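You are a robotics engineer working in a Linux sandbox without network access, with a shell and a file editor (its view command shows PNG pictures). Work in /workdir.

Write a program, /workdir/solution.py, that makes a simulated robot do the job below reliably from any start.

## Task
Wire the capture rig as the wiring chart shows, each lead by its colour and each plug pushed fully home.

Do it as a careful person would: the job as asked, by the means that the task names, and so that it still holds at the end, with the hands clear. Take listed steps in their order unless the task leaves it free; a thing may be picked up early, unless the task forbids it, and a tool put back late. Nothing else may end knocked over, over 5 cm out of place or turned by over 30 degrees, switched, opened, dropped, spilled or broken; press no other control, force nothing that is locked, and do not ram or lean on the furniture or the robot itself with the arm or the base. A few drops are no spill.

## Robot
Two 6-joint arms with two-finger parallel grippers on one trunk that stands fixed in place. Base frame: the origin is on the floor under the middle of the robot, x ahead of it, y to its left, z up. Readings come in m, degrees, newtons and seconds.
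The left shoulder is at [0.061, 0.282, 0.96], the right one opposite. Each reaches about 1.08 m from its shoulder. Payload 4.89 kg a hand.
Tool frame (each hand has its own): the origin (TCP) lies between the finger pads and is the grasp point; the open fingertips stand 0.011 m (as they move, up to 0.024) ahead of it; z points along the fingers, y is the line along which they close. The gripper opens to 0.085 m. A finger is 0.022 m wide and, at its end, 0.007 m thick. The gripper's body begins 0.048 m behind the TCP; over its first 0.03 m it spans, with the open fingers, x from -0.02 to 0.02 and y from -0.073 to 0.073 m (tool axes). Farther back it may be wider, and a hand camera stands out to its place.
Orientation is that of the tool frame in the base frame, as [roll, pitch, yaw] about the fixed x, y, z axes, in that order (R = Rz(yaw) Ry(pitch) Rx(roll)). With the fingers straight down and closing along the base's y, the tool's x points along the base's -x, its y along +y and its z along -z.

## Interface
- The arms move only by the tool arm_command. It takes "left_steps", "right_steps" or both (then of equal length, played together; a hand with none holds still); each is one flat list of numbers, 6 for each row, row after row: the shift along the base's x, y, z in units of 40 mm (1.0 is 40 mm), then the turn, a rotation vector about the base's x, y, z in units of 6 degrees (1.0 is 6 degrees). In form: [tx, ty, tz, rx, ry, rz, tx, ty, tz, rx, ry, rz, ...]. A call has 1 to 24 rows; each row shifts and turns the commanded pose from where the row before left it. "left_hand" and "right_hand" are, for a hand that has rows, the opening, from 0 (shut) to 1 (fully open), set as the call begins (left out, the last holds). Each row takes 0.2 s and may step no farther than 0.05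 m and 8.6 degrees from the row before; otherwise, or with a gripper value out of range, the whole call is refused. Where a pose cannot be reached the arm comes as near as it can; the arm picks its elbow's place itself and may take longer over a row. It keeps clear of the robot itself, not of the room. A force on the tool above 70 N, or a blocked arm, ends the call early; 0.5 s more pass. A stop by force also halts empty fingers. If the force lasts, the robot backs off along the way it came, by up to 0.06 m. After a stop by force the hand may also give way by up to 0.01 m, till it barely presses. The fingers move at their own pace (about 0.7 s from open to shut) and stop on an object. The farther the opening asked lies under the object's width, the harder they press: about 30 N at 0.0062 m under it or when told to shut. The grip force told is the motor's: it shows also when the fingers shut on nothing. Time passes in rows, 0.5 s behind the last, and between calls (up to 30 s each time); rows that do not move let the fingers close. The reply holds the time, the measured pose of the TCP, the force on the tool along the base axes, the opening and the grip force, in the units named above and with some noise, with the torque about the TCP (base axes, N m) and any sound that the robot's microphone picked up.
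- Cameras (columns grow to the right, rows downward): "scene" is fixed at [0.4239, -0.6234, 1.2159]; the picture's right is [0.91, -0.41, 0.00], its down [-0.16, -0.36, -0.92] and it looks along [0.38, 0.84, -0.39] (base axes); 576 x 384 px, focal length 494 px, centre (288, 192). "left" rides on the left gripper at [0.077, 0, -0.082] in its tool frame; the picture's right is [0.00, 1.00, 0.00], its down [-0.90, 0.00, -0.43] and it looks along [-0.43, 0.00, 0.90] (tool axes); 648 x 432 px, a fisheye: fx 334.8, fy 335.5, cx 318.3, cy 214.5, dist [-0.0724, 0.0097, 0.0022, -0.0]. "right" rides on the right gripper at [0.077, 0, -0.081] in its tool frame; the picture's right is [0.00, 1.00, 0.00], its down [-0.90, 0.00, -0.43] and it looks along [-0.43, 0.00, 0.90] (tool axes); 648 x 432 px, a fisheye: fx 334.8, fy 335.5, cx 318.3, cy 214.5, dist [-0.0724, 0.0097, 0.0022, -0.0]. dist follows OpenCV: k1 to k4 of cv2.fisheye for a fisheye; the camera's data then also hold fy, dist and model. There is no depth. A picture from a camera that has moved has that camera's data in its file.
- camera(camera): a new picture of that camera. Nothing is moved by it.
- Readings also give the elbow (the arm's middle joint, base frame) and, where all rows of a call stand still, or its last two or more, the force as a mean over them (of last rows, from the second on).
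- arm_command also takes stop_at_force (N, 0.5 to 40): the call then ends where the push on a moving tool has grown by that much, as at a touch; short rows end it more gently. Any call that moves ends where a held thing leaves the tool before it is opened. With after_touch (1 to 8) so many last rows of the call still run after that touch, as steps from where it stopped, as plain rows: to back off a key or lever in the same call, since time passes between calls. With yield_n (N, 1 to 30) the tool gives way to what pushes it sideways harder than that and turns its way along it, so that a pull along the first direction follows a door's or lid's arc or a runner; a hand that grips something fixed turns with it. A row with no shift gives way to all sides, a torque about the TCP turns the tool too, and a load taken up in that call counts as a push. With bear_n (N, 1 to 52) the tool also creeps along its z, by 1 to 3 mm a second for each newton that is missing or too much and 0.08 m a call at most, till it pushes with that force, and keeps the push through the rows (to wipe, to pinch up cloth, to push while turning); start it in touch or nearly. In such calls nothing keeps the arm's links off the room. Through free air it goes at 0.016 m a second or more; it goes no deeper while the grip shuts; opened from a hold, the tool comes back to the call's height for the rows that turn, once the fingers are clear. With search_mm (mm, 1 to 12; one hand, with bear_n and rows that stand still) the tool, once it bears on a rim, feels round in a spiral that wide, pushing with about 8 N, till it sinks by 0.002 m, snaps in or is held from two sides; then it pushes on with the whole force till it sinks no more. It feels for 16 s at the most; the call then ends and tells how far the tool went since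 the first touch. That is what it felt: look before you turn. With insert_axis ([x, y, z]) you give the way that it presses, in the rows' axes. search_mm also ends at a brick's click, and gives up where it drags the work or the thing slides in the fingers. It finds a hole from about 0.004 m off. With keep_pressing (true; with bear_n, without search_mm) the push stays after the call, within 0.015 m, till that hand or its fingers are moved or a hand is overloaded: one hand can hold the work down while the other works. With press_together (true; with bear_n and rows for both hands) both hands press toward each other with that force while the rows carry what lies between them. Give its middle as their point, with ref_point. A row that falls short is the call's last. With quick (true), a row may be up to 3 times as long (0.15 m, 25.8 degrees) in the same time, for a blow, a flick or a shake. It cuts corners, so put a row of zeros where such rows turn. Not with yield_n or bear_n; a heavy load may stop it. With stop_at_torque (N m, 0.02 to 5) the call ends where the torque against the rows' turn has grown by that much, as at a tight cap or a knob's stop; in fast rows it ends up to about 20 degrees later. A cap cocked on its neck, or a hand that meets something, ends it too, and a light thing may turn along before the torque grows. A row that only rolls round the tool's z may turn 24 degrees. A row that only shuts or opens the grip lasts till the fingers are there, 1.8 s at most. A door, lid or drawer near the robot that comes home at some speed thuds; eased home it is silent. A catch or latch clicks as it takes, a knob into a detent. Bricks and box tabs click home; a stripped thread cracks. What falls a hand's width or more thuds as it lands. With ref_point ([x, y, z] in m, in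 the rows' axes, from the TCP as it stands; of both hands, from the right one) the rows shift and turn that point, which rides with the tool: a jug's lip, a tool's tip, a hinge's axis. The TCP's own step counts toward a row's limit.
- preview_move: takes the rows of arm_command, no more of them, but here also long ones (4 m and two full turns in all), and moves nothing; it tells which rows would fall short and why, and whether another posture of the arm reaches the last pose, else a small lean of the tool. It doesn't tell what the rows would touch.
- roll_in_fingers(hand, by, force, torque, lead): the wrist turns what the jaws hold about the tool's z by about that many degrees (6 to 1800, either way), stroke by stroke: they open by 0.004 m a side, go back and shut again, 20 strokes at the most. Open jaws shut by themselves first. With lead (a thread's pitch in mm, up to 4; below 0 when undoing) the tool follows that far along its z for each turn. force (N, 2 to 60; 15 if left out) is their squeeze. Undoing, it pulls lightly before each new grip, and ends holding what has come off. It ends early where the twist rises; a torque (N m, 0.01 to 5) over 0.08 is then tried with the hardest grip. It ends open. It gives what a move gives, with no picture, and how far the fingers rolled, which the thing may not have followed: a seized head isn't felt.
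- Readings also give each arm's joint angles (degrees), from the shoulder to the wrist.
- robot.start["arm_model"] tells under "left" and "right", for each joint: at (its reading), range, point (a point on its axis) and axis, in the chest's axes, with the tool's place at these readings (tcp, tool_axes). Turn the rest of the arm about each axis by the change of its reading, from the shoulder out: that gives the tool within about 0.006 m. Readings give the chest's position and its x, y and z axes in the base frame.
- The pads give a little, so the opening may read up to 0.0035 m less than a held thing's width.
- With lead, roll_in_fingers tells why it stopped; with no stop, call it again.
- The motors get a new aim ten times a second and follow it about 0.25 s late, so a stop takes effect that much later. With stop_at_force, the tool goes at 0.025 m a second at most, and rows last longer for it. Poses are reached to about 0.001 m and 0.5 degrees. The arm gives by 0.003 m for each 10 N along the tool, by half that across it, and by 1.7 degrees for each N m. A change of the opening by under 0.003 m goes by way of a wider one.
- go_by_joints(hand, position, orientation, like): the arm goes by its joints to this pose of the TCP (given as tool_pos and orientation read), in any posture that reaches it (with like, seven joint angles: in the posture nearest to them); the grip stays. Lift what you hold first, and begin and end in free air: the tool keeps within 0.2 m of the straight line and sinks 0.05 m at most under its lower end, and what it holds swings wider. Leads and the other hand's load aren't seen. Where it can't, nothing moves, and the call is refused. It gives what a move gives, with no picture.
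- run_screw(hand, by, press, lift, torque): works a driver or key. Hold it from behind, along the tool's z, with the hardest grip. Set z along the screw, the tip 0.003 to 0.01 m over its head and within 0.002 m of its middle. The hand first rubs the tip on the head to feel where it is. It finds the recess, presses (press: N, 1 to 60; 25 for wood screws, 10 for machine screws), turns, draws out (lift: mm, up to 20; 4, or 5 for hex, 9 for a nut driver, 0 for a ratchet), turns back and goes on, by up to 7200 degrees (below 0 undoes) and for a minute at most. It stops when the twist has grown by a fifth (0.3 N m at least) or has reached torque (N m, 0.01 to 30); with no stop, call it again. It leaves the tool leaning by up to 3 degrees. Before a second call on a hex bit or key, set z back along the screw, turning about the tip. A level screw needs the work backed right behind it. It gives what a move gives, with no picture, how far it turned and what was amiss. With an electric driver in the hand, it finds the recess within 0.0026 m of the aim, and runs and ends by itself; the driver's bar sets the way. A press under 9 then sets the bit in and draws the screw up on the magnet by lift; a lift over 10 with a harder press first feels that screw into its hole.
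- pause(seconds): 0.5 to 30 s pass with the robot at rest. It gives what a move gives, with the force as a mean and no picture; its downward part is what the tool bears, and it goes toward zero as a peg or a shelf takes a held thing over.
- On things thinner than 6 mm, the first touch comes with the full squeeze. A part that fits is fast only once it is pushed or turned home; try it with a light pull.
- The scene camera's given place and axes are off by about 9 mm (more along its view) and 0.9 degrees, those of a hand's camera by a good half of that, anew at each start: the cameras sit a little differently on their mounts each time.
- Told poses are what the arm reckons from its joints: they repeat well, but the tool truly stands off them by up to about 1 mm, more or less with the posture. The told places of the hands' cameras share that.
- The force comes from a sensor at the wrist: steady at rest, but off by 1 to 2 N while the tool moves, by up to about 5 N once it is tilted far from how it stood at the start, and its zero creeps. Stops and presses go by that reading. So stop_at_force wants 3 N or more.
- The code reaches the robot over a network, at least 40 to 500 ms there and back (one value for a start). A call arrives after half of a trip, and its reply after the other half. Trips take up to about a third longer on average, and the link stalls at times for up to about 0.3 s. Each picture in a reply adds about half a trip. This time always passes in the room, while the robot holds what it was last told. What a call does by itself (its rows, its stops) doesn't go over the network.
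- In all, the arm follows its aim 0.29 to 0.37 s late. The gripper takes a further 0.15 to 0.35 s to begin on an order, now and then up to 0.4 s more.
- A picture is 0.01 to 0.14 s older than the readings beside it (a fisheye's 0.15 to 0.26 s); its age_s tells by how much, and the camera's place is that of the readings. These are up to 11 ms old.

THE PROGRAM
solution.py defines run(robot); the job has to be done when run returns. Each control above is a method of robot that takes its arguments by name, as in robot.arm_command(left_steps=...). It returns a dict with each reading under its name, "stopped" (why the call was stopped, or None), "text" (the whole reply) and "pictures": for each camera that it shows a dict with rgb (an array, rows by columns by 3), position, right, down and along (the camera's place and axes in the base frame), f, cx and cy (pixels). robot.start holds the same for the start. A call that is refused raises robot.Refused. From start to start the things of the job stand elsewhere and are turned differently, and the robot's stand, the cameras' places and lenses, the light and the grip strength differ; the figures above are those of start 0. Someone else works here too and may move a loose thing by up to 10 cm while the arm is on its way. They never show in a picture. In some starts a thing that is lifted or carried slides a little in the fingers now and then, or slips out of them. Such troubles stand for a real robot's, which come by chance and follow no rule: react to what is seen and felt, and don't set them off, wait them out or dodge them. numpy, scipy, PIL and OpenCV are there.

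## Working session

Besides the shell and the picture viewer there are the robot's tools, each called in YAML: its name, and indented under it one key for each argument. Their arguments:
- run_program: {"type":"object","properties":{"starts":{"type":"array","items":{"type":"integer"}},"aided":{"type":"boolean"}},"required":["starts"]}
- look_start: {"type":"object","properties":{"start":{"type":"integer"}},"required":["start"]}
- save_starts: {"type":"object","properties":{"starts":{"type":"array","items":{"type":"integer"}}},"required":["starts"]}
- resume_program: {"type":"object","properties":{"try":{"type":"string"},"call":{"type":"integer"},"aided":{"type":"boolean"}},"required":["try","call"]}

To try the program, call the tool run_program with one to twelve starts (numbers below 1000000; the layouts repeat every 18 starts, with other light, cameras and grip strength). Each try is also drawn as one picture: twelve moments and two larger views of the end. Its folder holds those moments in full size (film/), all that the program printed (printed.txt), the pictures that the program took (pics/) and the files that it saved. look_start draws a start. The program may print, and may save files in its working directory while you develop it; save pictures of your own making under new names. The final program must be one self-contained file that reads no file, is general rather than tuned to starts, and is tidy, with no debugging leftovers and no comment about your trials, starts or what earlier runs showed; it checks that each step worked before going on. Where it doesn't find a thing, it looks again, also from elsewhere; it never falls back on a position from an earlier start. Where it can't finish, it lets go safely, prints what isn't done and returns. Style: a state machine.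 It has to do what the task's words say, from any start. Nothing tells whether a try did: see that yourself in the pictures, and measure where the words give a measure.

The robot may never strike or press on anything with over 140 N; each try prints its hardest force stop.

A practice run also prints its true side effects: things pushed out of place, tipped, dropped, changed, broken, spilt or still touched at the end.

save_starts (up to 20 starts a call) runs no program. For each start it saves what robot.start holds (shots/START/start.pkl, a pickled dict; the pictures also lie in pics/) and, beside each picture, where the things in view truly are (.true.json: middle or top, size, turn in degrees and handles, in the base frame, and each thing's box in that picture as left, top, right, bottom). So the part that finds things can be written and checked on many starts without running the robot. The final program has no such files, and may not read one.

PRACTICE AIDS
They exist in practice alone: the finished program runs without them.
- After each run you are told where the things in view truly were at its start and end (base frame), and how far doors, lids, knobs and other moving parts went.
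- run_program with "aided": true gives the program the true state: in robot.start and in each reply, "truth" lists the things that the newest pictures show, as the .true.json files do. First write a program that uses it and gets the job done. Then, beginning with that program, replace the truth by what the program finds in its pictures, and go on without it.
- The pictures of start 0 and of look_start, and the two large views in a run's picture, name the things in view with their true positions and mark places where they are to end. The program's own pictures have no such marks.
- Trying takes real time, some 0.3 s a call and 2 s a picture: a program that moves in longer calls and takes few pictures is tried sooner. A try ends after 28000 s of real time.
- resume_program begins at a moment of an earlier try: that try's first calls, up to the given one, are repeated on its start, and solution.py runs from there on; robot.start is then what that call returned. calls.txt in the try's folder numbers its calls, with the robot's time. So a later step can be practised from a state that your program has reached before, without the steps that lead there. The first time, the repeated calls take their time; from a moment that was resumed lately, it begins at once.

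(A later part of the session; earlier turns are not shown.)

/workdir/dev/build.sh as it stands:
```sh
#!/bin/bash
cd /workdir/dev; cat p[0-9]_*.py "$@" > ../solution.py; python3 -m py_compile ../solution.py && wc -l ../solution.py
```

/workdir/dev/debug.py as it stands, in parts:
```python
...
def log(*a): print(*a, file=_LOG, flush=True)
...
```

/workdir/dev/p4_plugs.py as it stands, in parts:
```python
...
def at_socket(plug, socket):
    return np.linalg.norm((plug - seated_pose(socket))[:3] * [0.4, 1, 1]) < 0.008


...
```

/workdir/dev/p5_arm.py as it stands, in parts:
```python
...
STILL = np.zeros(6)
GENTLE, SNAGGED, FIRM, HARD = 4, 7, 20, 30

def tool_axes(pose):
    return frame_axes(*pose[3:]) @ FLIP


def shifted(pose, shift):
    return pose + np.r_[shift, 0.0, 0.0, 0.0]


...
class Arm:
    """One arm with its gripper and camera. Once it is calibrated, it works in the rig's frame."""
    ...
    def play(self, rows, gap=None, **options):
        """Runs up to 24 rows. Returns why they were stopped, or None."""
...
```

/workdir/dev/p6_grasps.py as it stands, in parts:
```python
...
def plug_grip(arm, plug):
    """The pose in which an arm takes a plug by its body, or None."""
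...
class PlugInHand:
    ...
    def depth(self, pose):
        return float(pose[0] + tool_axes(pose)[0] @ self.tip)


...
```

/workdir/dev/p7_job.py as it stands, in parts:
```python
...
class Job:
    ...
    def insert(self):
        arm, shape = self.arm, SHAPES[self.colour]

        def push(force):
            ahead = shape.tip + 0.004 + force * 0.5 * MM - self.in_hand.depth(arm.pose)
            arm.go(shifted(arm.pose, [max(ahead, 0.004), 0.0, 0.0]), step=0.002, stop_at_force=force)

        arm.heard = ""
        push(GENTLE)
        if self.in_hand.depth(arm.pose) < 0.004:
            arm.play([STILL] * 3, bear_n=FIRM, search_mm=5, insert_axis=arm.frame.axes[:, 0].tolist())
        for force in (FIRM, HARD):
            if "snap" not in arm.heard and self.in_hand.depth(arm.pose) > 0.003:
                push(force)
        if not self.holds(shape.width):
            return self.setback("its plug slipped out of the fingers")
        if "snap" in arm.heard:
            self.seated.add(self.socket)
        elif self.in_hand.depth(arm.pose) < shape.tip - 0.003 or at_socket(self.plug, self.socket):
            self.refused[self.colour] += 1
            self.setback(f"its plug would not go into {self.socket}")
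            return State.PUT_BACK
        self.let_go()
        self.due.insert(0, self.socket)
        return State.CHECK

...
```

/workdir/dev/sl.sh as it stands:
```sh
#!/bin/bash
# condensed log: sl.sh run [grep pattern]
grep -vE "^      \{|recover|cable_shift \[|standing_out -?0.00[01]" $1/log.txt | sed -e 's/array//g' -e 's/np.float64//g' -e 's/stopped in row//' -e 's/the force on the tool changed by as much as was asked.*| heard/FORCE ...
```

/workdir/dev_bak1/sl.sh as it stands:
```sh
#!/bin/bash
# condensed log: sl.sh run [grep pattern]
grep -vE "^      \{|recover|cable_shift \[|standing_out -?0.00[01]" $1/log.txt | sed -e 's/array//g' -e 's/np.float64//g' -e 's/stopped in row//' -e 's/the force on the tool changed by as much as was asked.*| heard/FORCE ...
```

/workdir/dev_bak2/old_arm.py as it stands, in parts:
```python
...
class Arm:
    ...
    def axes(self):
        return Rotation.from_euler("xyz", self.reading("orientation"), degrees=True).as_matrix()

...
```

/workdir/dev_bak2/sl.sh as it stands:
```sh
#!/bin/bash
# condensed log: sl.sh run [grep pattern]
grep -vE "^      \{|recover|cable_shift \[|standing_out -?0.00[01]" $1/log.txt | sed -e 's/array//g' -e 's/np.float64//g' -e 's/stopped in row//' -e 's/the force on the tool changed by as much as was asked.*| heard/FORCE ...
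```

```bash
cd /workdir && python3 - <<'EOF'
def sub(path, old, new):
    s=open(path).read(); assert s.count(old)==1, (path, old, s.count(old))
    open(path,'w').write(s.replace(old,new))
P='dev/p7_job.py'
sub(P,'''        push(GENTLE)
        if self.in_hand.depth(arm.pose) < 0.004:
            arm.play([STILL] * 3, bear_n=FIRM, search_mm=5, insert_axis=arm.frame.axes[:, 0].tolist())
''','''        for force in (GENTLE, PROBING):
            if force == GENTLE or self.in_hand.depth(arm.pose) < 0.004:
                push(force)
        if self.in_hand.depth(arm.pose) < 0.004:
            arm.play([STILL] * 3, bear_n=FIRM, search_mm=5, insert_axis=arm.frame.axes[:, 0].tolist(),
                     ref_point=(arm.frame.axes @ tool_axes(arm.pose) @ self.in_hand.tip).tolist())
''')
sub(P,'''        for force in (GENTLE, PROBING):
            if force == GENTLE or self.in_hand.depth(arm.pose) < 0.004:
                push(force)
''','''        push(GENTLE)
        if self.in_hand.depth(arm.pose) < 0.004:
            push(PROBING)
''')
sub('dev/p5_arm.py','GENTLE, SNAGGED, FIRM, HARD = 4, 7, 20, 30','GENTLE, SNAGGED, PROBING, FIRM, HARD = 4, 7, 9, 20, 30')
EOF
cat > dev/stress.py <<'EOF'

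# ---- practice only: faults made by the wrapper, to exercise the recovery states ----
_RNG, _DROP = [None], [None]
def _rng(job):
    if _RNG[0] is None: _RNG[0] = np.random.default_rng(int(abs(job.left.mount[0]) * 1e9))
    return _RNG[0]
_play3 = Arm.play
def _play4(self, rows, gap=None, **o):
    if _DROP[0] is not None:
        if _DROP[0] < len(rows):
            k, _DROP[0] = _DROP[0], None
            if k: _play3(self, rows[:k], gap, **o)
            log('  FAULT drop at', self.pose); _play3(self, [STILL] * 6, 0.035); _play3(self, [STILL] * 5, 0.0)
            return 'the held thing left the tool'
        _DROP[0] -= len(rows)
    return _play3(self, rows, gap, **o)
Arm.play = _play4
def _fault(name, before):
    f = getattr(Job, name)
    def g(self):
        before(self, _rng(self)); r = f(self); _DROP[0] = None; return r
    setattr(Job, name, g)
def _lay(job, r):
    if r.random() < 0.15: _DROP[0] = int(r.integers(2, 70))
def _carry(job, r):
    u = r.random()
    if u < 0.15: _DROP[0] = int(r.integers(2, 22))
    elif u < 0.5:
        off = r.uniform(-1, 1, 3) * [0.002, 0.0035, 0.003]; job.in_hand.tip = job.in_hand.tip + off; log('  FAULT offset', off)
def _plug(job, r):
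    if r.random() < 0.1 and not at_socket(job.plug, job.socket):
        off = r.uniform(-1, 1, 2) * 0.02; p = job.plug.copy(); p[:2] += off
        if plug_grip(job.arm, p) is not None: job.plug = p; log('  FAULT plug moved', off)
def _cable(job, r):
    if r.random() < 0.1:
        off = np.r_[r.uniform(-1, 1, 2) * 0.02, 0]; job.hold.pose = shifted(job.hold.pose, off); job.hold.stretch = job.hold.stretch + off; log('  FAULT cable moved', off)
_fault('lay', _lay); _fault('carry', _carry); _fault('take_plug', _plug); _fault('take_cable', _cable)
EOF
dev/build.sh debug.py stress.py
```

```text
1525 ../solution.py
```

run_program:
  starts: [94,82,85,80,87,89,72,73,74,77,78,83]

```text
start 94: the program ran to its end; ended at 830 s after 408 calls; force stops 0; side effects: rig blue lead a on the floor; rig blue lead b on the floor; picture: runs/015_start94/film.png
truly, at the start (base frame, m): red lead middle [0.543, 0.243, 0.712]; red plug middle [0.597, 0.121, 0.746], turned 25.0 degrees; red plug middle [0.627, 0.168, 0.746], turned -47.0 degrees; blue lead middle [0.614, -0.202, 0.744]; blue plug middle [0.612, -0.058, 0.747], turned -6.0 degrees; blue plug middle [0.654, -0.086, 0.747], turned -6.0 degrees; green lead middle [0.663, 0.223, 0.743]; green plug middle [0.702, 0.09, 0.747], turned -155.0 degrees; green plug middle [0.741, 0.12, 0.747], turned -152.0 degrees; yellow lead middle [0.696, -0.143, 0.744]; yellow plug middle [0.729, -0.006, 0.746], turned -21.0 degrees; yellow plug middle [0.768, -0.036, 0.746], turned -23.0 degrees
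truly, at the end (base frame, m): red lead middle [0.676, 0.195, 0.765]; red plug middle [0.798, 0.093, 0.79], turned -90.0 degrees; red plug middle [0.798, 0.275, 0.79], turned -90.0 degrees; blue lead middle [0.557, -0.121, 0.007]; blue plug middle [0.549, -0.275, 0.007], turned 1.0 degrees; blue plug middle [0.499, -0.19, 0.008], turned -57.0 degrees; green lead middle [0.672, -0.076, 0.764]; green plug middle [0.8, -0.15, 0.79], turned -90.0 degrees; green plug middle [0.8, -0.011, 0.79], turned -90.0 degrees; yellow lead middle [0.674, -0.151, 0.765]; yellow plug middle [0.8, -0.063, 0.79], turned -90.0 degrees; yellow plug middle [0.8, -0.235, 0.789], turned -90.0 degrees; roller post middle [0.683, -0.595, 0.764], turned -90.0 degrees; roller post middle [0.689, -0.65, 0.764], turned -90.0 degrees; roller post middle [0.683, -0.705, 0.764], turned -90.0 degrees; stage platter middle [0.823, -0.68, 0.759], turned -80.0 degrees
blue lead: its cable was held up or slipped out of the fingers
blue lead: not found
blue lead: not found
yellow lead: its plug slipped out of the fingers
yellow lead: its plug slipped out of the fingers
red lead: no plug lies ready to be taken; laying it anew
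red lead: the fingers met something over its plug
blue lead: not found
blue lead: not found
blue lead: not found
Not done: the blue lead is not plugged into CAM 1 DATA.
Not done: the blue lead is not plugged into hub CAM 1.

start 82: the program ran to its end; ended at 1209 s after 469 calls; force stops 0; side effects: none; picture: runs/015_start82/film.png
truly, at the start (base frame, m): red lead middle [0.726, 0.328, 0.743]; red plug middle [0.687, 0.194, 0.746], turned 173.0 degrees; red plug middle [0.736, 0.204, 0.746], turned 173.0 degrees; blue lead middle [0.748, -0.21, 0.746]; blue plug middle [0.673, -0.088, 0.747], turned 21.0 degrees; blue plug middle [0.725, -0.086, 0.748], turned 20.0 degrees; green lead middle [0.795, 0.213, 0.743]; green plug middle [0.783, 0.071, 0.747], turned -175.0 degrees; green plug middle [0.83, 0.091, 0.747], turned -175.0 degrees; yellow lead middle [0.766, -0.148, 0.744]; yellow plug middle [0.784, -0.009, 0.746], turned -16.0 degrees; yellow plug middle [0.827, -0.033, 0.746], turned -17.0 degrees
truly, at the end (base frame, m): red lead middle [0.725, 0.238, 0.764]; red plug middle [0.848, 0.143, 0.79], turned -90.0 degrees; red plug middle [0.848, 0.325, 0.79], turned -90.0 degrees; blue lead middle [0.708, 0.263, 0.766]; blue plug middle [0.797, 0.259, 0.754], turned 100.0 degrees; blue plug middle [0.849, 0.231, 0.79], turned 90.0 degrees; green lead middle [0.722, -0.027, 0.764]; green plug middle [0.85, -0.099, 0.79], turned -90.0 degrees; green plug middle [0.849, 0.04, 0.79], turned -90.0 degrees; yellow lead middle [0.724, -0.103, 0.766]; yellow plug middle [0.85, -0.013, 0.79], turned -90.0 degrees; yellow plug middle [0.85, -0.185, 0.79], turned -90.0 degrees; roller post middle [0.733, -0.545, 0.764],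 turned -90.0 degrees; roller post middle [0.739, -0.6, 0.764], turned -90.0 degrees; roller post middle [0.733, -0.655, 0.764], turned -90.0 degrees
blue lead: its cable was held up or slipped out of the fingers
yellow lead: its cable was held up or slipped out of the fingers
green lead: its cable was held up or slipped out of the fingers
blue lead: the fingers met something over its cable
blue lead: the fingers missed its cable
blue lead: the fingers met something over its cable
blue lead: it lay awkwardly and was drawn aside
blue lead: no plug lies ready to be taken; laying it anew
blue lead: it lay awkwardly and was drawn aside
yellow lead: no plug lies ready to be taken; laying it anew
blue lead: no plug lies ready to be taken; laying it anew
blue lead: it lay awkwardly and was drawn aside
blue lead: no plug lies ready to be taken; laying it anew
blue lead: its cable was held up or slipped out of the fingers
blue lead: no plug lies ready to be taken; laying it anew
blue lead: it lay awkwardly and was drawn aside
blue lead: no plug lies ready to be taken; laying it anew
blue lead: no plug lies ready to be taken; laying it anew
blue lead: its cable is no longer where it was
blue lead: no plug lies ready to be taken; laying it anew
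blue lead: no plug lies ready to be taken; laying it anew
Not done: the blue lead is not plugged into hub CAM 1.

start 85: the program ran to its end; ended at 964 s after 394 calls; force stops 0; side effects: none; picture: runs/015_start85/film.png
truly, at the start (base frame, m): red lead middle [0.745, 0.132, 0.76]; red plug middle [0.646, 0.035, 0.746], turned -151.0 degrees; red plug middle [0.704, 0.02, 0.746], turned -118.0 degrees; blue lead middle [0.705, -0.339, 0.743]; blue plug middle [0.681, -0.199, 0.747], turned 0.0 degrees; blue plug middle [0.729, -0.214, 0.747], turned 0.0 degrees; green lead middle [0.735, 0.105, 0.744]; green plug middle [0.763, -0.039, 0.747], turned -158.0 degrees; green plug middle [0.835, 0.019, 0.747], turned -146.0 degrees; yellow lead middle [0.765, -0.274, 0.743]; yellow plug middle [0.755, -0.129, 0.746], turned -15.0 degrees; yellow plug middle [0.798, -0.157, 0.746], turned -15.0 degrees
truly, at the end (base frame, m): red lead middle [0.726, 0.079, 0.77]; red plug middle [0.848, 0.175, 0.79], turned 90.0 degrees; red plug middle [0.848, -0.007, 0.79], turned 90.0 degrees; blue lead middle [0.722, 0.008, 0.765]; blue plug middle [0.849, 0.08, 0.79], turned -90.0 degrees; blue plug middle [0.849, -0.059, 0.79], turned -90.0 degrees; green lead middle [0.722, -0.175, 0.765]; green plug middle [0.85, -0.249, 0.79], turned -90.0 degrees; green plug middle [0.85, -0.11, 0.79], turned -90.0 degrees; yellow lead middle [0.726, -0.262, 0.766]; yellow plug middle [0.85, -0.163, 0.79], turned -90.0 degrees; yellow plug middle [0.85, -0.335, 0.79], turned -90.0 degrees; roller post middle [0.733, -0.695, 0.764], turned -90.0 degrees; roller post middle [0.739, -0.75, 0.764], turned -90.0 degrees
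red lead: its cable was held up or slipped out of the fingers
red lead: the fingers met something over its cable
red lead: it lay awkwardly and was drawn aside
yellow lead: its plug slipped out of the fingers
red lead: its plug is no longer where it was
All eight plugs are home.

start 80: the program ran to its end; ended at 1045 s after 464 calls; force stops 0; side effects: none; picture: runs/015_start80/film.png
truly, at the start (base frame, m): red lead middle [0.576, 0.205, 0.741]; red plug middle [0.604, 0.067, 0.746], turned -159.0 degrees; red plug middle [0.643, 0.099, 0.746], turned -159.0 degrees; blue lead middle [0.688, -0.303, 0.743]; blue plug middle [0.609, -0.185, 0.747], turned 25.0 degrees; blue plug middle [0.659, -0.18, 0.747], turned 22.0 degrees; green lead middle [0.736, 0.227, 0.743]; green plug middle [0.726, 0.085, 0.747], turned -175.0 degrees; green plug middle [0.772, 0.105, 0.747], turned -175.0 degrees; yellow lead middle [0.753, -0.309, 0.744]; yellow plug middle [0.733, -0.159, 0.746], turned 2.0 degrees; yellow plug middle [0.771, -0.197, 0.746], turned 11.0 degrees
truly, at the end (base frame, m): red lead middle [0.675, 0.137, 0.765]; red plug middle [0.798, 0.043, 0.79], turned -90.0 degrees; red plug middle [0.798, 0.225, 0.79], turned -90.0 degrees; blue lead middle [0.672, 0.057, 0.764]; blue plug middle [0.799, 0.13, 0.79], turned -90.0 degrees; blue plug middle [0.799, -0.009, 0.789], turned -90.0 degrees; green lead middle [0.672, -0.125, 0.765]; green plug middle [0.799, -0.2, 0.79], turned -90.0 degrees; green plug middle [0.799, -0.061, 0.79], turned -90.0 degrees; yellow lead middle [0.675, -0.192, 0.768]; yellow plug middle [0.8, -0.285, 0.79], turned 90.0 degrees; yellow plug middle [0.8, -0.113, 0.79], turned 90.0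 degrees; roller post middle [0.683, -0.645, 0.764], turned -90.0 degrees; roller post middle [0.689, -0.7, 0.764], turned -90.0 degrees; roller post middle [0.683, -0.755, 0.764], turned -90.0 degrees
yellow lead: its cable was held up or slipped out of the fingers
blue lead: its cable was held up or slipped out of the fingers
green lead: no plug lies ready to be taken; laying it anew
green lead: it lay awkwardly and was drawn aside
green lead: no plug lies ready to be taken; laying it anew
green lead: no plug lies ready to be taken; laying it anew
green lead: it lay awkwardly and was drawn aside
green lead: no plug lies ready to be taken; laying it anew
green lead: its cable was held up or slipped out of the fingers
blue lead: no plug is fully home in hub CAM 1
yellow lead: its plug slipped out of the fingers
green lead: no plug lies ready to be taken; laying it anew
green lead: its plug slipped out of the fingers
All eight plugs are home.

start 87: the program ran to its end; ended at 946 s after 402 calls; force stops 0; side effects: none; picture: runs/015_start87/film.png
truly, at the start (base frame, m): red lead middle [0.66, 0.169, 0.744]; red plug middle [0.667, 0.026, 0.746], turned -169.0 degrees; red plug middle [0.711, 0.059, 0.746], turned -166.0 degrees; blue lead middle [0.711, -0.207, 0.744]; blue plug middle [0.681, -0.069, 0.747], turned 4.0 degrees; blue plug middle [0.73, -0.081, 0.747], turned 1.0 degrees; green lead middle [0.723, 0.196, 0.744]; green plug middle [0.774, 0.063, 0.747], turned -150.0 degrees; green plug middle [0.807, 0.101, 0.747], turned -150.0 degrees; yellow lead middle [0.741, -0.236, 0.744]; yellow plug middle [0.782, -0.11, 0.747], turned -32.0 degrees; yellow plug middle [0.815, -0.124, 0.746], turned -23.0 degrees
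truly, at the end (base frame, m): red lead middle [0.725, 0.138, 0.767]; red plug middle [0.848, 0.043, 0.79], turned -90.0 degrees; red plug middle [0.848, 0.225, 0.79], turned -90.0 degrees; blue lead middle [0.722, 0.057, 0.765]; blue plug middle [0.849, 0.13, 0.79], turned -90.0 degrees; blue plug middle [0.85, -0.009, 0.79], turned -90.0 degrees; green lead middle [0.723, -0.138, 0.769]; green plug middle [0.85, -0.061, 0.79], turned 90.0 degrees; green plug middle [0.849, -0.201, 0.79], turned 92.0 degrees; yellow lead middle [0.724, -0.204, 0.766]; yellow plug middle [0.85, -0.113, 0.79], turned -90.0 degrees; yellow plug middle [0.85, -0.285, 0.79], turned -90.0 degrees; roller post middle [0.733, -0.645, 0.764], turned -90.0 degrees; roller post middle [0.739, -0.7, 0.764], turned -90.0 degrees; roller post middle [0.733, -0.755, 0.764], turned -90.0 degrees
blue lead: its cable is no longer where it was
green lead: the fingers met something over its plug
yellow lead: its plug slipped out of the fingers
yellow lead: the fingers met something over its plug
red lead: its plug slipped out of the fingers
All eight plugs are home.

start 89: the program ran to its end; ended at 780 s after 381 calls; force stops 0; side effects: none; picture: runs/015_start89/film.png
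truly, at the start (base frame, m): red lead middle [0.613, 0.22, 0.743]; red plug middle [0.635, 0.081, 0.746], turned -162.0 degrees; red plug middle [0.675, 0.111, 0.746], turned -162.0 degrees; blue lead middle [0.697, -0.183, 0.744]; blue plug middle [0.613, -0.065, 0.747], turned 30.0 degrees; blue plug middle [0.661, -0.067, 0.747], turned 28.0 degrees; green lead middle [0.762, 0.177, 0.743]; green plug middle [0.721, 0.044, 0.747], turned 167.0 degrees; green plug middle [0.772, 0.049, 0.747], turned 167.0 degrees; yellow lead middle [0.769, -0.206, 0.743]; yellow plug middle [0.723, -0.072, 0.746], turned 11.0 degrees; yellow plug middle [0.773, -0.079, 0.746], turned 9.0 degrees; roller post middle [0.683, -0.595, 0.764], turned -90.0 degrees
truly, at the end (base frame, m): red lead middle [0.675, 0.188, 0.766]; red plug middle [0.798, 0.093, 0.79], turned -90.0 degrees; red plug middle [0.798, 0.275, 0.79], turned -90.0 degrees; blue lead middle [0.672, 0.107, 0.764]; blue plug middle [0.799, 0.18, 0.79], turned -90.0 degrees; blue plug middle [0.8, 0.041, 0.79], turned -90.0 degrees; green lead middle [0.672, -0.083, 0.765]; green plug middle [0.8, -0.149, 0.79], turned -90.0 degrees; green plug middle [0.8, -0.01, 0.79], turned -90.0 degrees; yellow lead middle [0.674, -0.152, 0.766]; yellow plug middle [0.8, -0.063, 0.79], turned -90.0 degrees; yellow plug middle [0.8, -0.235, 0.79], turned -90.0 degrees; roller post middle [0.683, -0.595, 0.764], turned -90.0 degrees; roller post middle [0.689, -0.65, 0.764], turned -90.0 degrees; roller post middle [0.683, -0.705, 0.764], turned -90.0 degrees; stage platter middle [0.823, -0.68, 0.759], turned -80.0 degrees
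blue lead: its cable was held up or slipped out of the fingers
green lead: the fingers met something over its plug
blue lead: its plug is no longer where it was
blue lead: its plug slipped out of the fingers
yellow lead: its plug is no longer where it was
red lead: its plug is no longer where it was
red lead: the fingers missed its plug
All eight plugs are home.

start 72: the program ran to its end; ended at 873 s after 404 calls; force stops 0; side effects: none; picture: runs/015_start72/film.png
truly, at the start (base frame, m): red lead middle [0.68, 0.319, 0.743]; red plug middle [0.65, 0.183, 0.746], turned 176.0 degrees; red plug middle [0.686, 0.196, 0.747], turned 170.0 degrees; blue lead middle [0.717, -0.042, 0.743]; blue plug middle [0.668, 0.091, 0.747], turned 10.0 degrees; blue plug middle [0.718, 0.085, 0.747], turned 11.0 degrees; green lead middle [0.731, 0.205, 0.744]; green plug middle [0.768, 0.068, 0.747], turned -158.0 degrees; green plug middle [0.806, 0.101, 0.747], turned -157.0 degrees; yellow lead middle [0.728, -0.151, 0.744]; yellow plug middle [0.755, -0.013, 0.747], turned -22.0 degrees; yellow plug middle [0.801, -0.043, 0.746], turned -22.0 degrees
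truly, at the end (base frame, m): red lead middle [0.725, 0.237, 0.766]; red plug middle [0.848, 0.143, 0.79], turned -90.0 degrees; red plug middle [0.848, 0.325, 0.79], turned -90.0 degrees; blue lead middle [0.722, 0.157, 0.765]; blue plug middle [0.85, 0.23, 0.79], turned -90.0 degrees; blue plug middle [0.849, 0.091, 0.79], turned -90.0 degrees; green lead middle [0.722, -0.026, 0.765]; green plug middle [0.85, -0.1, 0.79], turned -90.0 degrees; green plug middle [0.85, 0.039, 0.79], turned -90.0 degrees; yellow lead middle [0.724, -0.102, 0.766]; yellow plug middle [0.85, -0.013, 0.79], turned -90.0 degrees; yellow plug middle [0.85, -0.185, 0.79], turned -90.0 degrees; roller post middle [0.733, -0.545, 0.764], turned -90.0 degrees; roller post middle [0.739, -0.6, 0.764], turned -90.0 degrees; roller post middle [0.733, -0.655, 0.764], turned -90.0 degrees
green lead: its plug slipped out of the fingers
green lead: its plug slipped out of the fingers
green lead: its plug slipped out of the fingers
yellow lead: its plug slipped out of the fingers
red lead: its plug slipped out of the fingers
red lead: its plug slipped out of the fingers
red lead: its plug slipped out of the fingers
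All eight plugs are home.

start 73: the program ran to its end; ended at 800 s after 321 calls; force stops 0; side effects: none; picture: runs/015_start73/film.png
truly, at the start (base frame, m): red lead middle [0.656, 0.204, 0.743]; red plug middle [0.613, 0.068, 0.746], turned 174.0 degrees; red plug middle [0.643, 0.087, 0.746], turned 160.0 degrees; blue lead middle [0.631, -0.143, 0.743]; blue plug middle [0.623, -0.001, 0.747], turned -6.0 degrees; blue plug middle [0.669, -0.023, 0.747], turned -6.0 degrees; green lead middle [0.699, 0.243, 0.744]; green plug middle [0.732, 0.109, 0.747], turned -160.0 degrees; green plug middle [0.75, 0.127, 0.747], turned -163.0 degrees; yellow lead middle [0.713, -0.175, 0.743]; yellow plug middle [0.725, -0.033, 0.746], turned -14.0 degrees; yellow plug middle [0.768, -0.06, 0.746], turned -14.0 degrees
truly, at the end (base frame, m): red lead middle [0.675, 0.187, 0.766]; red plug middle [0.798, 0.093, 0.79], turned -90.0 degrees; red plug middle [0.798, 0.275, 0.79], turned -90.0 degrees; blue lead middle [0.673, 0.106, 0.764]; blue plug middle [0.799, 0.18, 0.79], turned -90.0 degrees; blue plug middle [0.8, 0.041, 0.79], turned -90.0 degrees; green lead middle [0.672, -0.076, 0.764]; green plug middle [0.799, -0.15, 0.79], turned -90.0 degrees; green plug middle [0.8, -0.011, 0.79], turned -90.0 degrees; yellow lead middle [0.674, -0.152, 0.766]; yellow plug middle [0.8, -0.063, 0.79], turned -90.0 degrees; yellow plug middle [0.8, -0.235, 0.79], turned -90.0 degrees; roller post middle [0.683, -0.595, 0.764], turned -90.0 degrees; roller post middle [0.689, -0.65, 0.764], turned -90.0 degrees; roller post middle [0.683, -0.705, 0.764], turned -90.0 degrees; stage platter middle [0.823, -0.68, 0.759], turned -80.0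 degrees
blue lead: its cable was held up or slipped out of the fingers
All eight plugs are home.

start 74: the program ran to its end; ended at 1023 s after 472 calls; force stops 0; side effects: none; picture: runs/015_start74/film.png
truly, at the start (base frame, m): red lead middle [0.613, 0.282, 0.743]; red plug middle [0.622, 0.142, 0.746], turned -167.0 degrees; red plug middle [0.665, 0.168, 0.746], turned -167.0 degrees; blue lead middle [0.691, -0.238, 0.745]; blue plug middle [0.607, -0.125, 0.747], turned 26.0 degrees; blue plug middle [0.66, -0.114, 0.747], turned 24.0 degrees; green lead middle [0.772, 0.277, 0.743]; green plug middle [0.72, 0.147, 0.747], turned 162.0 degrees; green plug middle [0.771, 0.148, 0.747], turned 162.0 degrees; yellow lead middle [0.695, -0.164, 0.743]; yellow plug middle [0.703, -0.022, 0.746], turned -13.0 degrees; yellow plug middle [0.746, -0.048, 0.746], turned -11.0 degrees
truly, at the end (base frame, m): red lead middle [0.677, 0.18, 0.772]; red plug middle [0.797, 0.093, 0.789], turned -90.0 degrees; red plug middle [0.795, 0.275, 0.789], turned -90.0 degrees; blue lead middle [0.672, 0.106, 0.764]; blue plug middle [0.799, 0.18, 0.79], turned -90.0 degrees; blue plug middle [0.8, 0.041, 0.79], turned -90.0 degrees; green lead middle [0.672, -0.085, 0.765]; green plug middle [0.8, -0.15, 0.79], turned -90.0 degrees; green plug middle [0.8, -0.011, 0.79], turned -90.0 degrees; yellow lead middle [0.674, -0.152, 0.766]; yellow plug middle [0.8, -0.063, 0.79], turned -90.0 degrees; yellow plug middle [0.8, -0.235, 0.79], turned -90.0 degrees; roller post middle [0.683, -0.595, 0.764], turned -90.0 degrees; roller post middle [0.689, -0.65, 0.764], turned -90.0 degrees; roller post middle [0.683, -0.705, 0.764], turned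 -90.0 degrees; stage platter middle [0.823, -0.68, 0.759], turned -80.0 degrees
green lead: its cable is no longer where it was
red lead: its cable is no longer where it was
red lead: its cable is no longer where it was
red lead: its cable was held up or slipped out of the fingers
red lead: its plug is no longer where it was
red lead: no plug lies ready to be taken; laying it anew
red lead: its cable was held up or slipped out of the fingers
red lead: no plug lies ready to be taken; laying it anew
red lead: its cable was held up or slipped out of the fingers
red lead: no plug lies ready to be taken; laying it anew
red lead: its cable was held up or slipped out of the fingers
red lead: no plug lies ready to be taken; laying it anew
red lead: its cable was held up or slipped out of the fingers
red lead: no plug lies ready to be taken; laying it anew
red lead: its plug slipped out of the fingers
red lead: no plug lies ready to be taken; laying it anew
red lead: the fingers met something over its plug
All eight plugs are home.

start 77: the program ran to its end; ended at 876 s after 396 calls; force stops 0; side effects: none; picture: runs/015_start77/film.png
truly, at the start (base frame, m): red lead middle [0.583, 0.292, 0.742]; red plug middle [0.641, 0.164, 0.746], turned -146.0 degrees; red plug middle [0.672, 0.204, 0.746], turned -146.0 degrees; blue lead middle [0.611, -0.188, 0.743]; blue plug middle [0.594, -0.047, 0.747], turned -2.0 degrees; blue plug middle [0.641, -0.065, 0.747], turned -2.0 degrees; green lead middle [0.708, 0.208, 0.743]; green plug middle [0.722, 0.065, 0.747], turned -159.0 degrees; green plug middle [0.761, 0.097, 0.747], turned -159.0 degrees; yellow lead middle [0.765, -0.155, 0.743]; yellow plug middle [0.716, -0.022, 0.746],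 turned 11.0 degrees; yellow plug middle [0.766, -0.028, 0.746], turned 11.0 degrees
truly, at the end (base frame, m): red lead middle [0.675, 0.187, 0.766]; red plug middle [0.798, 0.093, 0.79], turned -90.0 degrees; red plug middle [0.798, 0.275, 0.79], turned -90.0 degrees; blue lead middle [0.672, 0.107, 0.764]; blue plug middle [0.799, 0.18, 0.79], turned -90.0 degrees; blue plug middle [0.799, 0.041, 0.789], turned -89.0 degrees; green lead middle [0.673, -0.068, 0.764]; green plug middle [0.8, -0.15, 0.79], turned -90.0 degrees; green plug middle [0.8, -0.011, 0.79], turned -90.0 degrees; yellow lead middle [0.674, -0.152, 0.766]; yellow plug middle [0.8, -0.063, 0.79], turned -90.0 degrees; yellow plug middle [0.8, -0.235, 0.79], turned -90.0 degrees; roller post middle [0.683, -0.595, 0.764], turned -90.0 degrees; roller post middle [0.689, -0.65, 0.764], turned -90.0 degrees; roller post middle [0.683, -0.705, 0.764], turned -90.0 degrees; stage platter middle [0.823, -0.68, 0.759], turned -80.0 degrees
blue lead: its cable is no longer where it was
green lead: its plug slipped out of the fingers
green lead: its plug slipped out of the fingers
red lead: its plug slipped out of the fingers
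red lead: its plug slipped out of the fingers
red lead: its plug slipped out of the fingers
red lead: the fingers missed its plug
All eight plugs are home.

start 78: the program ran to its end; ended at 967 s after 410 calls; force stops 0; side effects: none; picture: runs/015_start78/film.png
truly, at the start (base frame, m): red lead middle [0.665, 0.211, 0.743]; red plug middle [0.615, 0.085, 0.746], turned 171.0 degrees; red plug middle [0.664, 0.083, 0.746], turned 172.0 degrees; blue lead middle [0.685, -0.135, 0.743]; blue plug middle [0.742, -0.012, 0.747], turned -23.0 degrees; blue plug middle [0.78, -0.045, 0.747], turned -23.0 degrees; green lead middle [0.732, 0.229, 0.744]; green plug middle [0.746, 0.086, 0.747], turned -170.0 degrees; green plug middle [0.776, 0.115, 0.747], turned -166.0 degrees; yellow lead middle [0.773, -0.265, 0.743]; yellow plug middle [0.733, -0.128, 0.746], turned 7.0 degrees; yellow plug middle [0.783, -0.138, 0.746], turned 7.0 degrees; roller post middle [0.683, -0.595, 0.764], turned -90.0 degrees
truly, at the end (base frame, m): red lead middle [0.675, 0.182, 0.767]; red plug middle [0.797, 0.093, 0.791], turned -90.0 degrees; red plug middle [0.798, 0.275, 0.79], turned -90.0 degrees; blue lead middle [0.674, 0.122, 0.765]; blue plug middle [0.8, 0.18, 0.79], turned -90.0 degrees; blue plug middle [0.8, 0.041, 0.79], turned -90.0 degrees; green lead middle [0.673, -0.073, 0.764]; green plug middle [0.8, -0.15, 0.79], turned -90.0 degrees; green plug middle [0.8, -0.011, 0.79], turned -90.0 degrees; yellow lead middle [0.674, -0.152, 0.766]; yellow plug middle [0.8, -0.063, 0.79], turned -90.0 degrees; yellow plug middle [0.8, -0.235, 0.79], turned -90.0 degrees; roller post middle [0.683, -0.595, 0.764], turned -90.0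 degrees; roller post middle [0.689, -0.65, 0.764], turned -90.0 degrees; roller post middle [0.683, -0.705, 0.764], turned -90.0 degrees; stage platter middle [0.823, -0.68, 0.759], turned -80.0 degrees
green lead: its cable is no longer where it was
red lead: its cable is no longer where it was
red lead: its cable was held up or slipped out of the fingers
green lead: its plug is no longer where it was
green lead: its plug slipped out of the fingers
blue lead: its plug slipped out of the fingers
red lead: its plug slipped out of the fingers
red lead: no plug lies ready to be taken; laying it anew
All eight plugs are home.

start 83: the program ran to its end; ended at 853 s after 389 calls; force stops 0; side effects: none; picture: runs/015_start83/film.png
truly, at the start (base frame, m): red lead middle [0.576, 0.177, 0.741]; red plug middle [0.603, 0.039, 0.746], turned -159.0 degrees; red plug middle [0.643, 0.071, 0.746], turned -159.0 degrees; blue lead middle [0.628, -0.257, 0.743]; blue plug middle [0.645, -0.116, 0.747], turned -16.0 degrees; blue plug middle [0.686, -0.145, 0.747], turned -16.0 degrees; green lead middle [0.76, 0.149, 0.743]; green plug middle [0.741, 0.008, 0.747], turned -178.0 degrees; green plug middle [0.789, 0.026, 0.747], turned -178.0 degrees; yellow lead middle [0.744, -0.211, 0.743]; yellow plug middle [0.72, -0.07, 0.746], turned 0.0 degrees; yellow plug middle [0.768, -0.086, 0.746], turned 0.0 degrees
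truly, at the end (base frame, m): red lead middle [0.675, 0.137, 0.766]; red plug middle [0.798, 0.043, 0.79], turned -90.0 degrees; red plug middle [0.798, 0.225, 0.79], turned -90.0 degrees; blue lead middle [0.672, 0.057, 0.765]; blue plug middle [0.8, 0.13, 0.79], turned -90.0 degrees; blue plug middle [0.799, -0.009, 0.79], turned -90.0 degrees; green lead middle [0.673, -0.136, 0.77]; green plug middle [0.799, -0.061, 0.79], turned 90.0 degrees; green plug middle [0.8, -0.2, 0.79], turned 90.0 degrees; yellow lead middle [0.674, -0.202, 0.766]; yellow plug middle [0.8, -0.113, 0.79], turned -90.0 degrees; yellow plug middle [0.8, -0.285, 0.79], turned -90.0 degrees; roller post middle [0.683, -0.645, 0.764], turned -90.0 degrees; roller post middle [0.689, -0.7, 0.764], turned -90.0 degrees; roller post middle [0.683, -0.755, 0.764], turned -90.0 degrees
blue lead: its cable was held up or slipped out of the fingers
blue lead: its cable was held up or slipped out of the fingers
green lead: its cable was held up or slipped out of the fingers
green lead: it lay awkwardly and was drawn aside
green lead: the fingers met something over its cable
green lead: its plug is no longer where it was
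All eight plugs are home.
```

```bash
cd /workdir && for s in 94 82 85 80 87 89 72 73 74 77 78 83; do echo "== $s"; dev/sl.sh runs/015_start$s "FAULT (drop|plug|cable)|SETBACK|ERROR" 110 | sed 's/ SETBACK/S/; s/ FAULT/F/; s/its cable was held up or slipped out of the fingers/cable lost/; s/no plug lies ready to be taken; laying it anew/relay/; s/its plug slipped out of the fingers/plug lost/; s/it lay awkwardly and was drawn aside/dragged/; s/is no longer where it was/moved/; s/the fingers met something over its/met/' | awk '{if($1=="F"&&$2=="drop"){printf "Fdrop(%s %s %s) ", $5,$6,$7} else if($1=="F"){printf "F%s ", $2} else {$1="";printf "%s; ", $0}} END{print ""}'; done
```

```text
== 94
Fdrop(-0.1791 -0.2582 0.3219)  blue cable lost;  blue not found;  blue not found; Fdrop(-0.1131 -0.3662 0.0572)  yellow plug lost; Fdrop(-0.0801 -0.2903 0.0565)  yellow plug lost;  red relay; Fplug Fplug  red met plug;  blue not found;  blue not found;  blue not found; 
== 82
Fdrop(-0.0706 -0.4989 0.1956)  blue cable lost; Fdrop(-0.2048 -0.3754 0.0406)  yellow cable lost; Fdrop(-0.0771 0.3222 89.7431)  green cable lost;  blue met cable;  blue the fingers missed its cable;  blue met cable;  blue dragged;  blue relay;  blue dragged;  yellow relay;  blue relay;  blue dragged;  blue relay; Fdrop(-0.3533 0.2967 61.0786)  blue cable lost;  blue relay;  blue dragged;  blue relay;  blue relay; Fcable  blue its cable moved;  blue relay;  blue relay; 
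== 85
Fdrop(-0.0901 -0.0154 0.3355)  red cable lost;  red met cable;  red dragged; Fdrop(-0.0829 -0.3277 0.0459)  yellow plug lost; Fplug  red its plug moved; 
== 80
Fdrop(-0.0493 -0.4317 0.2513)  yellow cable lost; Fdrop(-0.16 -0.334 0.1687)  blue cable lost;  green relay;  green dragged;  green relay;  green relay;  green dragged;  green relay; Fdrop(-0.0839 0.333 90.1748)  green cable lost;  blue no plug is fully home in hub CAM 1; Fdrop(-0.1243 0.0564 1.5998)  yellow plug lost;  green relay; Fdrop(-0.1411 0.0574 0.2998)  green plug lost; 
== 87
Fcable  blue its cable moved; Fplug  green met plug; Fdrop(-0.1582 0.0566 -3.308)  yellow plug lost; Fplug  yellow met plug; Fdrop(0.196 0.0566 9.4033)  red plug lost; 
== 89
Fdrop(-0.2649 0.0763 -9.6149)  blue cable lost; Fplug  green met plug; Fplug  blue its plug moved; Fdrop(0.0265 0.0273 -0.0251)  blue plug lost; Fplug  yellow its plug moved; Fplug  red its plug moved; Fplug  red the fingers missed its plug; Fplug 
== 72
Fcable Fdrop(-0.1648 0.0186 0.0908)  green plug lost; Fdrop(-0.153 0.0171 -8.9092)  green plug lost; Fdrop(-0.1541 0.0461 -9.1092)  green plug lost; Fdrop(-0.2495 0.0197 -0.2092)  yellow plug lost; Fdrop(0.0786 0.0555 -0.4544)  red plug lost; Fdrop(0.0783 0.0195 -0.3544)  red plug lost; Fdrop(0.2721 0.0556 13.5456)  red plug lost; 
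== 73
Fdrop(-0.0301 0.3221 88.8189)  blue cable lost; 
== 74
Fcable  green its cable moved; Fcable  red its cable moved; Fcable  red its cable moved; Fdrop(0.2508 0.2173 29.4768)  red cable lost; Fplug  red its plug moved;  red relay; Fdrop(0.3037 0.1032 -2.2232)  red cable lost;  red relay;  red cable lost;  red relay;  red cable lost;  red relay; Fdrop(0.283 0.2038 4.4768)  red cable lost;  red relay; Fcable Fdrop(0.2206 0.0556 3.8768)  red plug lost;  red relay; Fcable Fplug  red met plug; 
== 77
Fcable  blue its cable moved; Fdrop(-0.0543 0.058 22.3494)  green plug lost; Fdrop(-0.0298 0.0544 4.7494)  green plug lost; Fdrop(0.1944 0.0569 -3.9351)  red plug lost; Fdrop(0.0784 0.0556 0.3649)  red plug lost; Fdrop(-0.0795 0.081 0.0577)  red plug lost; Fplug  red the fingers missed its plug; 
== 78
Fcable  green its cable moved; Fcable  red its cable moved; Fdrop(0.3013 0.3224 89.9206)  red cable lost; Fplug  green its plug moved; Fdrop(-0.0366 0.0547 0.241)  green plug lost; Fdrop(0.1827 0.0346 33.0206)  blue plug lost; Fdrop(-0.098 0.182 0.0568)  red plug lost;  red relay; 
== 83
Fdrop(-0.2096 -0.3052 0.025)  blue cable lost; Fdrop(-0.1419 -0.3363 0.3236)  blue cable lost; Fdrop(-0.0484 0.3221 81.1143)  green cable lost;  green dragged; Fcable  green met cable; Fplug  green its plug moved; Fplug 
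```

```bash
cd /workdir && dev/sl.sh runs/015_start74 "." 200 | grep -v "scan\|cable_path\|choose" | tail -90
```

```text
 FAULT drop at [-0.1613 0.3037 0.1032 -2.2232 0.4 -0. ]
 SETBACK red its cable was held up or slipped out of the fingers
[328-332 t=715 cpu=0.0] lay left -> RECOVER 
[333-339 t=724 cpu=1.6] find left -> PLAN_PLUG ([], [])
 SETBACK red no plug lies ready to be taken; laying it anew
[339-339 t=724 cpu=0.0] plan_plug left -> PLAN_CABLE ('BATTERY OUT', ([ -0.0688, 0.2981, -0.044 , -17.0569, -0.0204, -2.1352]))
[339-339 t=724 cpu=0.1] plan_cable left -> TAKE_CABLE (([ -0.1495, 0.2807, -0.0194, -25.3848, 0. , 0. ]), 0.109, 0.109, 0, ([0.075, 0. ]), np.True_, 0.2225)
[339-343 t=735 cpu=0.1] take_cable left -> LAY (([ -0.1502, 0.2807, -0.0191, -25.0232, 0.1 , -0. ]), 0.003)
 call 344 stop: 9 (left hand): FORCE [ -0.126 0.2802 0.0964 -25.0232 0.1 0.1 ] gap 0.003 F [2.0, -0.7, -2.1]
 SETBACK red its cable was held up or slipped out of the fingers
[343-344 t=741 cpu=0.0] lay left -> RECOVER 
[345-351 t=750 cpu=1.9] find left -> PLAN_PLUG ([([ -0.0021, 0.2906, -0.044 , 22.8665, -14.4414, -19.9336])], [])
 plug_room (-0.0214, ([ -0.0021, 0.2906, -0.044 , 22.8665, -14.4414, -19.9336]))
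 SETBACK red no plug lies ready to be taken; laying it anew
[351-351 t=750 cpu=0.0] plan_plug left -> PLAN_CABLE ('BATTERY OUT', ([ -0.0688, 0.2981, -0.044 , -17.0569, -0.0204, -2.1352]))
[351-351 t=750 cpu=0.1] plan_cable left -> TAKE_CABLE (([ -0.15 , 0.2763, 0.0064, -24.4932, 0. , 0. ]), 0.128, 0.128, 0, ([0.075, 0. ]), np.True_, 0.11937499999999998)
[351-355 t=762 cpu=0.1] take_cable left -> LAY (([ -0.1484, 0.2771, 0.0059, -24.4232, -0. , 0.2 ]), 0.0034)
 call 356 stop: 5 (left hand): FORCE [ -0.1349 0.2762 0.0716 -24.3232 -0. 0.2 ] gap 0.0034 F [4.1, 0.0, -2.0]
 SETBACK red its cable was held up or slipped out of the fingers
[355-356 t=766 cpu=0.0] lay left -> RECOVER 
[358-364 t=776 cpu=1.7] find left -> PLAN_PLUG ([([ -0.0017, 0.2945, -0.044 , 32.5681, -10.4381, -13.2449])], [])
 plug_room (-0.0282, ([ -0.0017, 0.2945, -0.044 , 32.5681, -10.4381, -13.2449]))
 SETBACK red no plug lies ready to be taken; laying it anew
[364-364 t=776 cpu=0.0] plan_plug left -> PLAN_CABLE ('BATTERY OUT', ([ -0.0688, 0.2981, -0.044 , -17.0569, -0.0204, -2.1352]))
[364-364 t=776 cpu=0.1] plan_cable left -> TAKE_CABLE (([-0.1472, 0.2421, 0.0123, 26.8026, 0. , 0. ]), 0.134, 0.134, 0, ([0.075, 0. ]), np.True_, 0.28812499999999996)
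[364-368 t=787 cpu=0.1] take_cable left -> LAY (([-0.147 , 0.2423, 0.0126, 26.6768, 0.1 , -0.1 ]), 0.003)
 FAULT drop at [-0.1584 0.283 0.2038 4.4768 -0. -0.2 ]
 SETBACK red its cable was held up or slipped out of the fingers
[368-372 t=804 cpu=0.0] lay left -> RECOVER 
[373-379 t=813 cpu=1.6] find left -> PLAN_PLUG ([], [])
 SETBACK red no plug lies ready to be taken; laying it anew
[379-379 t=813 cpu=0.0] plan_plug left -> PLAN_CABLE ('BATTERY OUT', ([ -0.0688, 0.2981, -0.044 , -17.0569, -0.0204, -2.1352]))
[379-379 t=813 cpu=0.1] plan_cable left -> TAKE_CABLE (([-0.1523, 0.2589, 0.0208, 5.0318, 0. , 0. ]), 0.101, 0.101, 0, ([0.075, 0. ]), np.True_, 0.33499999999999996)
 FAULT cable moved [-0.0102 -0.0005 0. ]
[379-383 t=824 cpu=0.1] take_cable left -> LAY (([-0.1623, 0.2585, 0.0202, 4.9768, -0.1 , 0.2 ]), 0.0034)
[383-387 t=848 cpu=0.0] lay left -> RECOVER 
[389-395 t=860 cpu=1.5] find left -> PLAN_PLUG ([([ -0.0375, 0.3398, -0.044 , 7.0401, -10.131 , -18.4448])], [])
 plug_room (0.0228, ([ -0.0375, 0.3398, -0.044 , 7.0401, -10.131 , -18.4448]))
[395-395 t=860 cpu=0.0] plan_plug left -> TAKE_PLUG ('hub POWER', ([ -0.0375, 0.3398, -0.044 , 7.0401, -10.131 , -18.4448]))
[395-399 t=871 cpu=0.2] take_plug left -> CARRY (([ -0.0358, 0.3401, -0.044 , 6.8468, -10.1631, -19.2801]), 0.0125, PlugInHand(tip=([-0.0271, -0. , 0.0249]), tilt=(9.863055358677697)))
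 FAULT drop at [-0.0783 0.2206 0.0556 3.8768 4.1 -0.1 ]
 SETBACK red its plug slipped out of the fingers
[399-402 t=884 cpu=0.0] carry left -> RECOVER 
[404-410 t=895 cpu=1.8] find left -> PLAN_PLUG ([([-0.0359, 0.2223, -0.044 , -5.6731, 0. , -0.719 ])], [])
 plug_room (-0.0055, ([-0.0359, 0.2223, -0.044 , -5.6731, 0. , -0.719 ]))
 SETBACK red no plug lies ready to be taken; laying it anew
[410-410 t=895 cpu=0.0] plan_plug left -> PLAN_CABLE ('hub POWER', ([ -0.0358, 0.3401, -0.044 , 6.8468, -10.1631, -19.2801]))
[410-410 t=895 cpu=0.1] plan_cable left -> TAKE_CABLE (([-0.1073, 0.2285, -0.0282, -3.053 , 0. , 0. ]), 0.031, 0.031, 0, ([0.075, 0. ]), np.True_, 0.2225)
 FAULT cable moved [ 0.0084 -0.0041 0. ]
 call 413 stop: 20 (left hand): FORCE [-0.0988 0.2279 -0.0258 -3.3232 -0.4 -0.1 ] gap 0.0133 F [0.1, 0.6, 1.4]
[410-415 t=907 cpu=0.1] take_cable left -> LAY (([-0.0988, 0.228 , -0.0247, -3.3232, -0.3 , -0.2 ]), 0.0034)
[415-419 t=926 cpu=0.0] lay left -> RECOVER 
[421-427 t=938 cpu=1.3] find left -> PLAN_PLUG ([([-0.0572, 0.2215, -0.044 , -8.6036, 0. , -2.2133])], [])
 plug_room (0.0037, ([-0.0572, 0.2215, -0.044 , -8.6036, 0. , -2.2133]))
[427-427 t=938 cpu=0.0] plan_plug left -> TAKE_PLUG ('hub POWER', ([-0.0572, 0.2215, -0.044 , -8.6036, 0. , -2.2133]))
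 FAULT plug moved [ 0.0022 -0.0127]
 call 430 stop: 14 (left hand): FORCE [-0.079 0.2119 -0.0124 -8.5232 10.3 0.2 ] gap 0.0255 F [0.5, 0.7, 1.1]
 SETBACK red the fingers met something over its plug
[427-430 t=946 cpu=0.2] take_plug left -> RECOVER (([-0.0592, 0.2088, -0.044 , -8.5358, 0.0474, -0.4951]), 0.0255, PlugInHand(tip=([-0.0271, -0. , 0.0249]), tilt=(9.863055358677697)))
[431-437 t=955 cpu=1.7] find left -> PLAN_PLUG ([([-0.0576, 0.2213, -0.044 , -8.8192, 0. , 2.0631])], [])
 plug_room (0.0026, ([-0.0576, 0.2213, -0.044 , -8.8192, 0. , 2.0631]))
[437-437 t=955 cpu=0.0] plan_plug left -> TAKE_PLUG ('hub POWER', ([-0.0576, 0.2213, -0.044 , -8.8192, 0. , 2.0631]))
[437-441 t=966 cpu=0.2] take_plug left -> CARRY (([-0.0566, 0.2217, -0.044 , -8.3072, 0.0185, 2.2402]), 0.0125, PlugInHand(tip=([-0.0263, -0. , 0.0252]), tilt=(10.181454708905145)))
 FAULT offset [-0.0011 0.0017 -0.0005]
[441-443 t=979 cpu=0.0] carry left -> INSERT 
 call 444 stop: 10 (left hand): FORCE [-0.0274 0.0778 0.0193 0.1768 10.2 0.3 ] gap 0.0125 F [0.3, 2.9, 0.2]
 call 445 stop: 6 (left hand): FORCE [-0.0237 0.078 0.0194 0.5768 10.1 0.1 ] gap 0.0125 F [1.2, 3.3, 0.8]
 call 446 stop: 7 (left hand): FORCE snap [-0.0196 0.078 0.0196 0.2768 10. 0.2 ] gap 0.0125 F [-4.0, 3.7, 3.1]
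[443-448 t=990 cpu=0.0] insert left -> CHECK snap
 standing_out 0.0
[448-450 t=991 cpu=0.2] check left -> CHOOSE hub POWER
[450-450 t=991 cpu=0.0] inspect left -> CHECK 
 standing_out 0.0025
 standing_out 0.0025
 standing_out 0.002
[450-456 t=999 cpu=0.5] check left -> CHECK BATTERY OUT
 standing_out 0.0
[456-458 t=1001 cpu=0.2] check left -> CHECK CAM 1 DATA
 standing_out 0.0
[458-460 t=1004 cpu=0.2] check left -> CHECK hub POWER
 standing_out 0.0
[460-462 t=1005 cpu=0.2] check left -> CHECK hub CAM 1
[462-465 t=1014 cpu=0.3] check right -> CHECK hub CAM 2
[465-467 t=1016 cpu=0.3] check right -> CHECK hub LIGHT
 standing_out 0.0
[467-469 t=1018 cpu=0.3] check right -> CHECK CAM 2 DATA
 standing_out 0.0
[469-471 t=1020 cpu=0.2] check right -> CHOOSE STROBE SYNC
[471-471 t=1020 cpu=0.0] inspect right -> FINISH 
[471-472 t=1023 cpu=0.0] finish right -> DONE 
```

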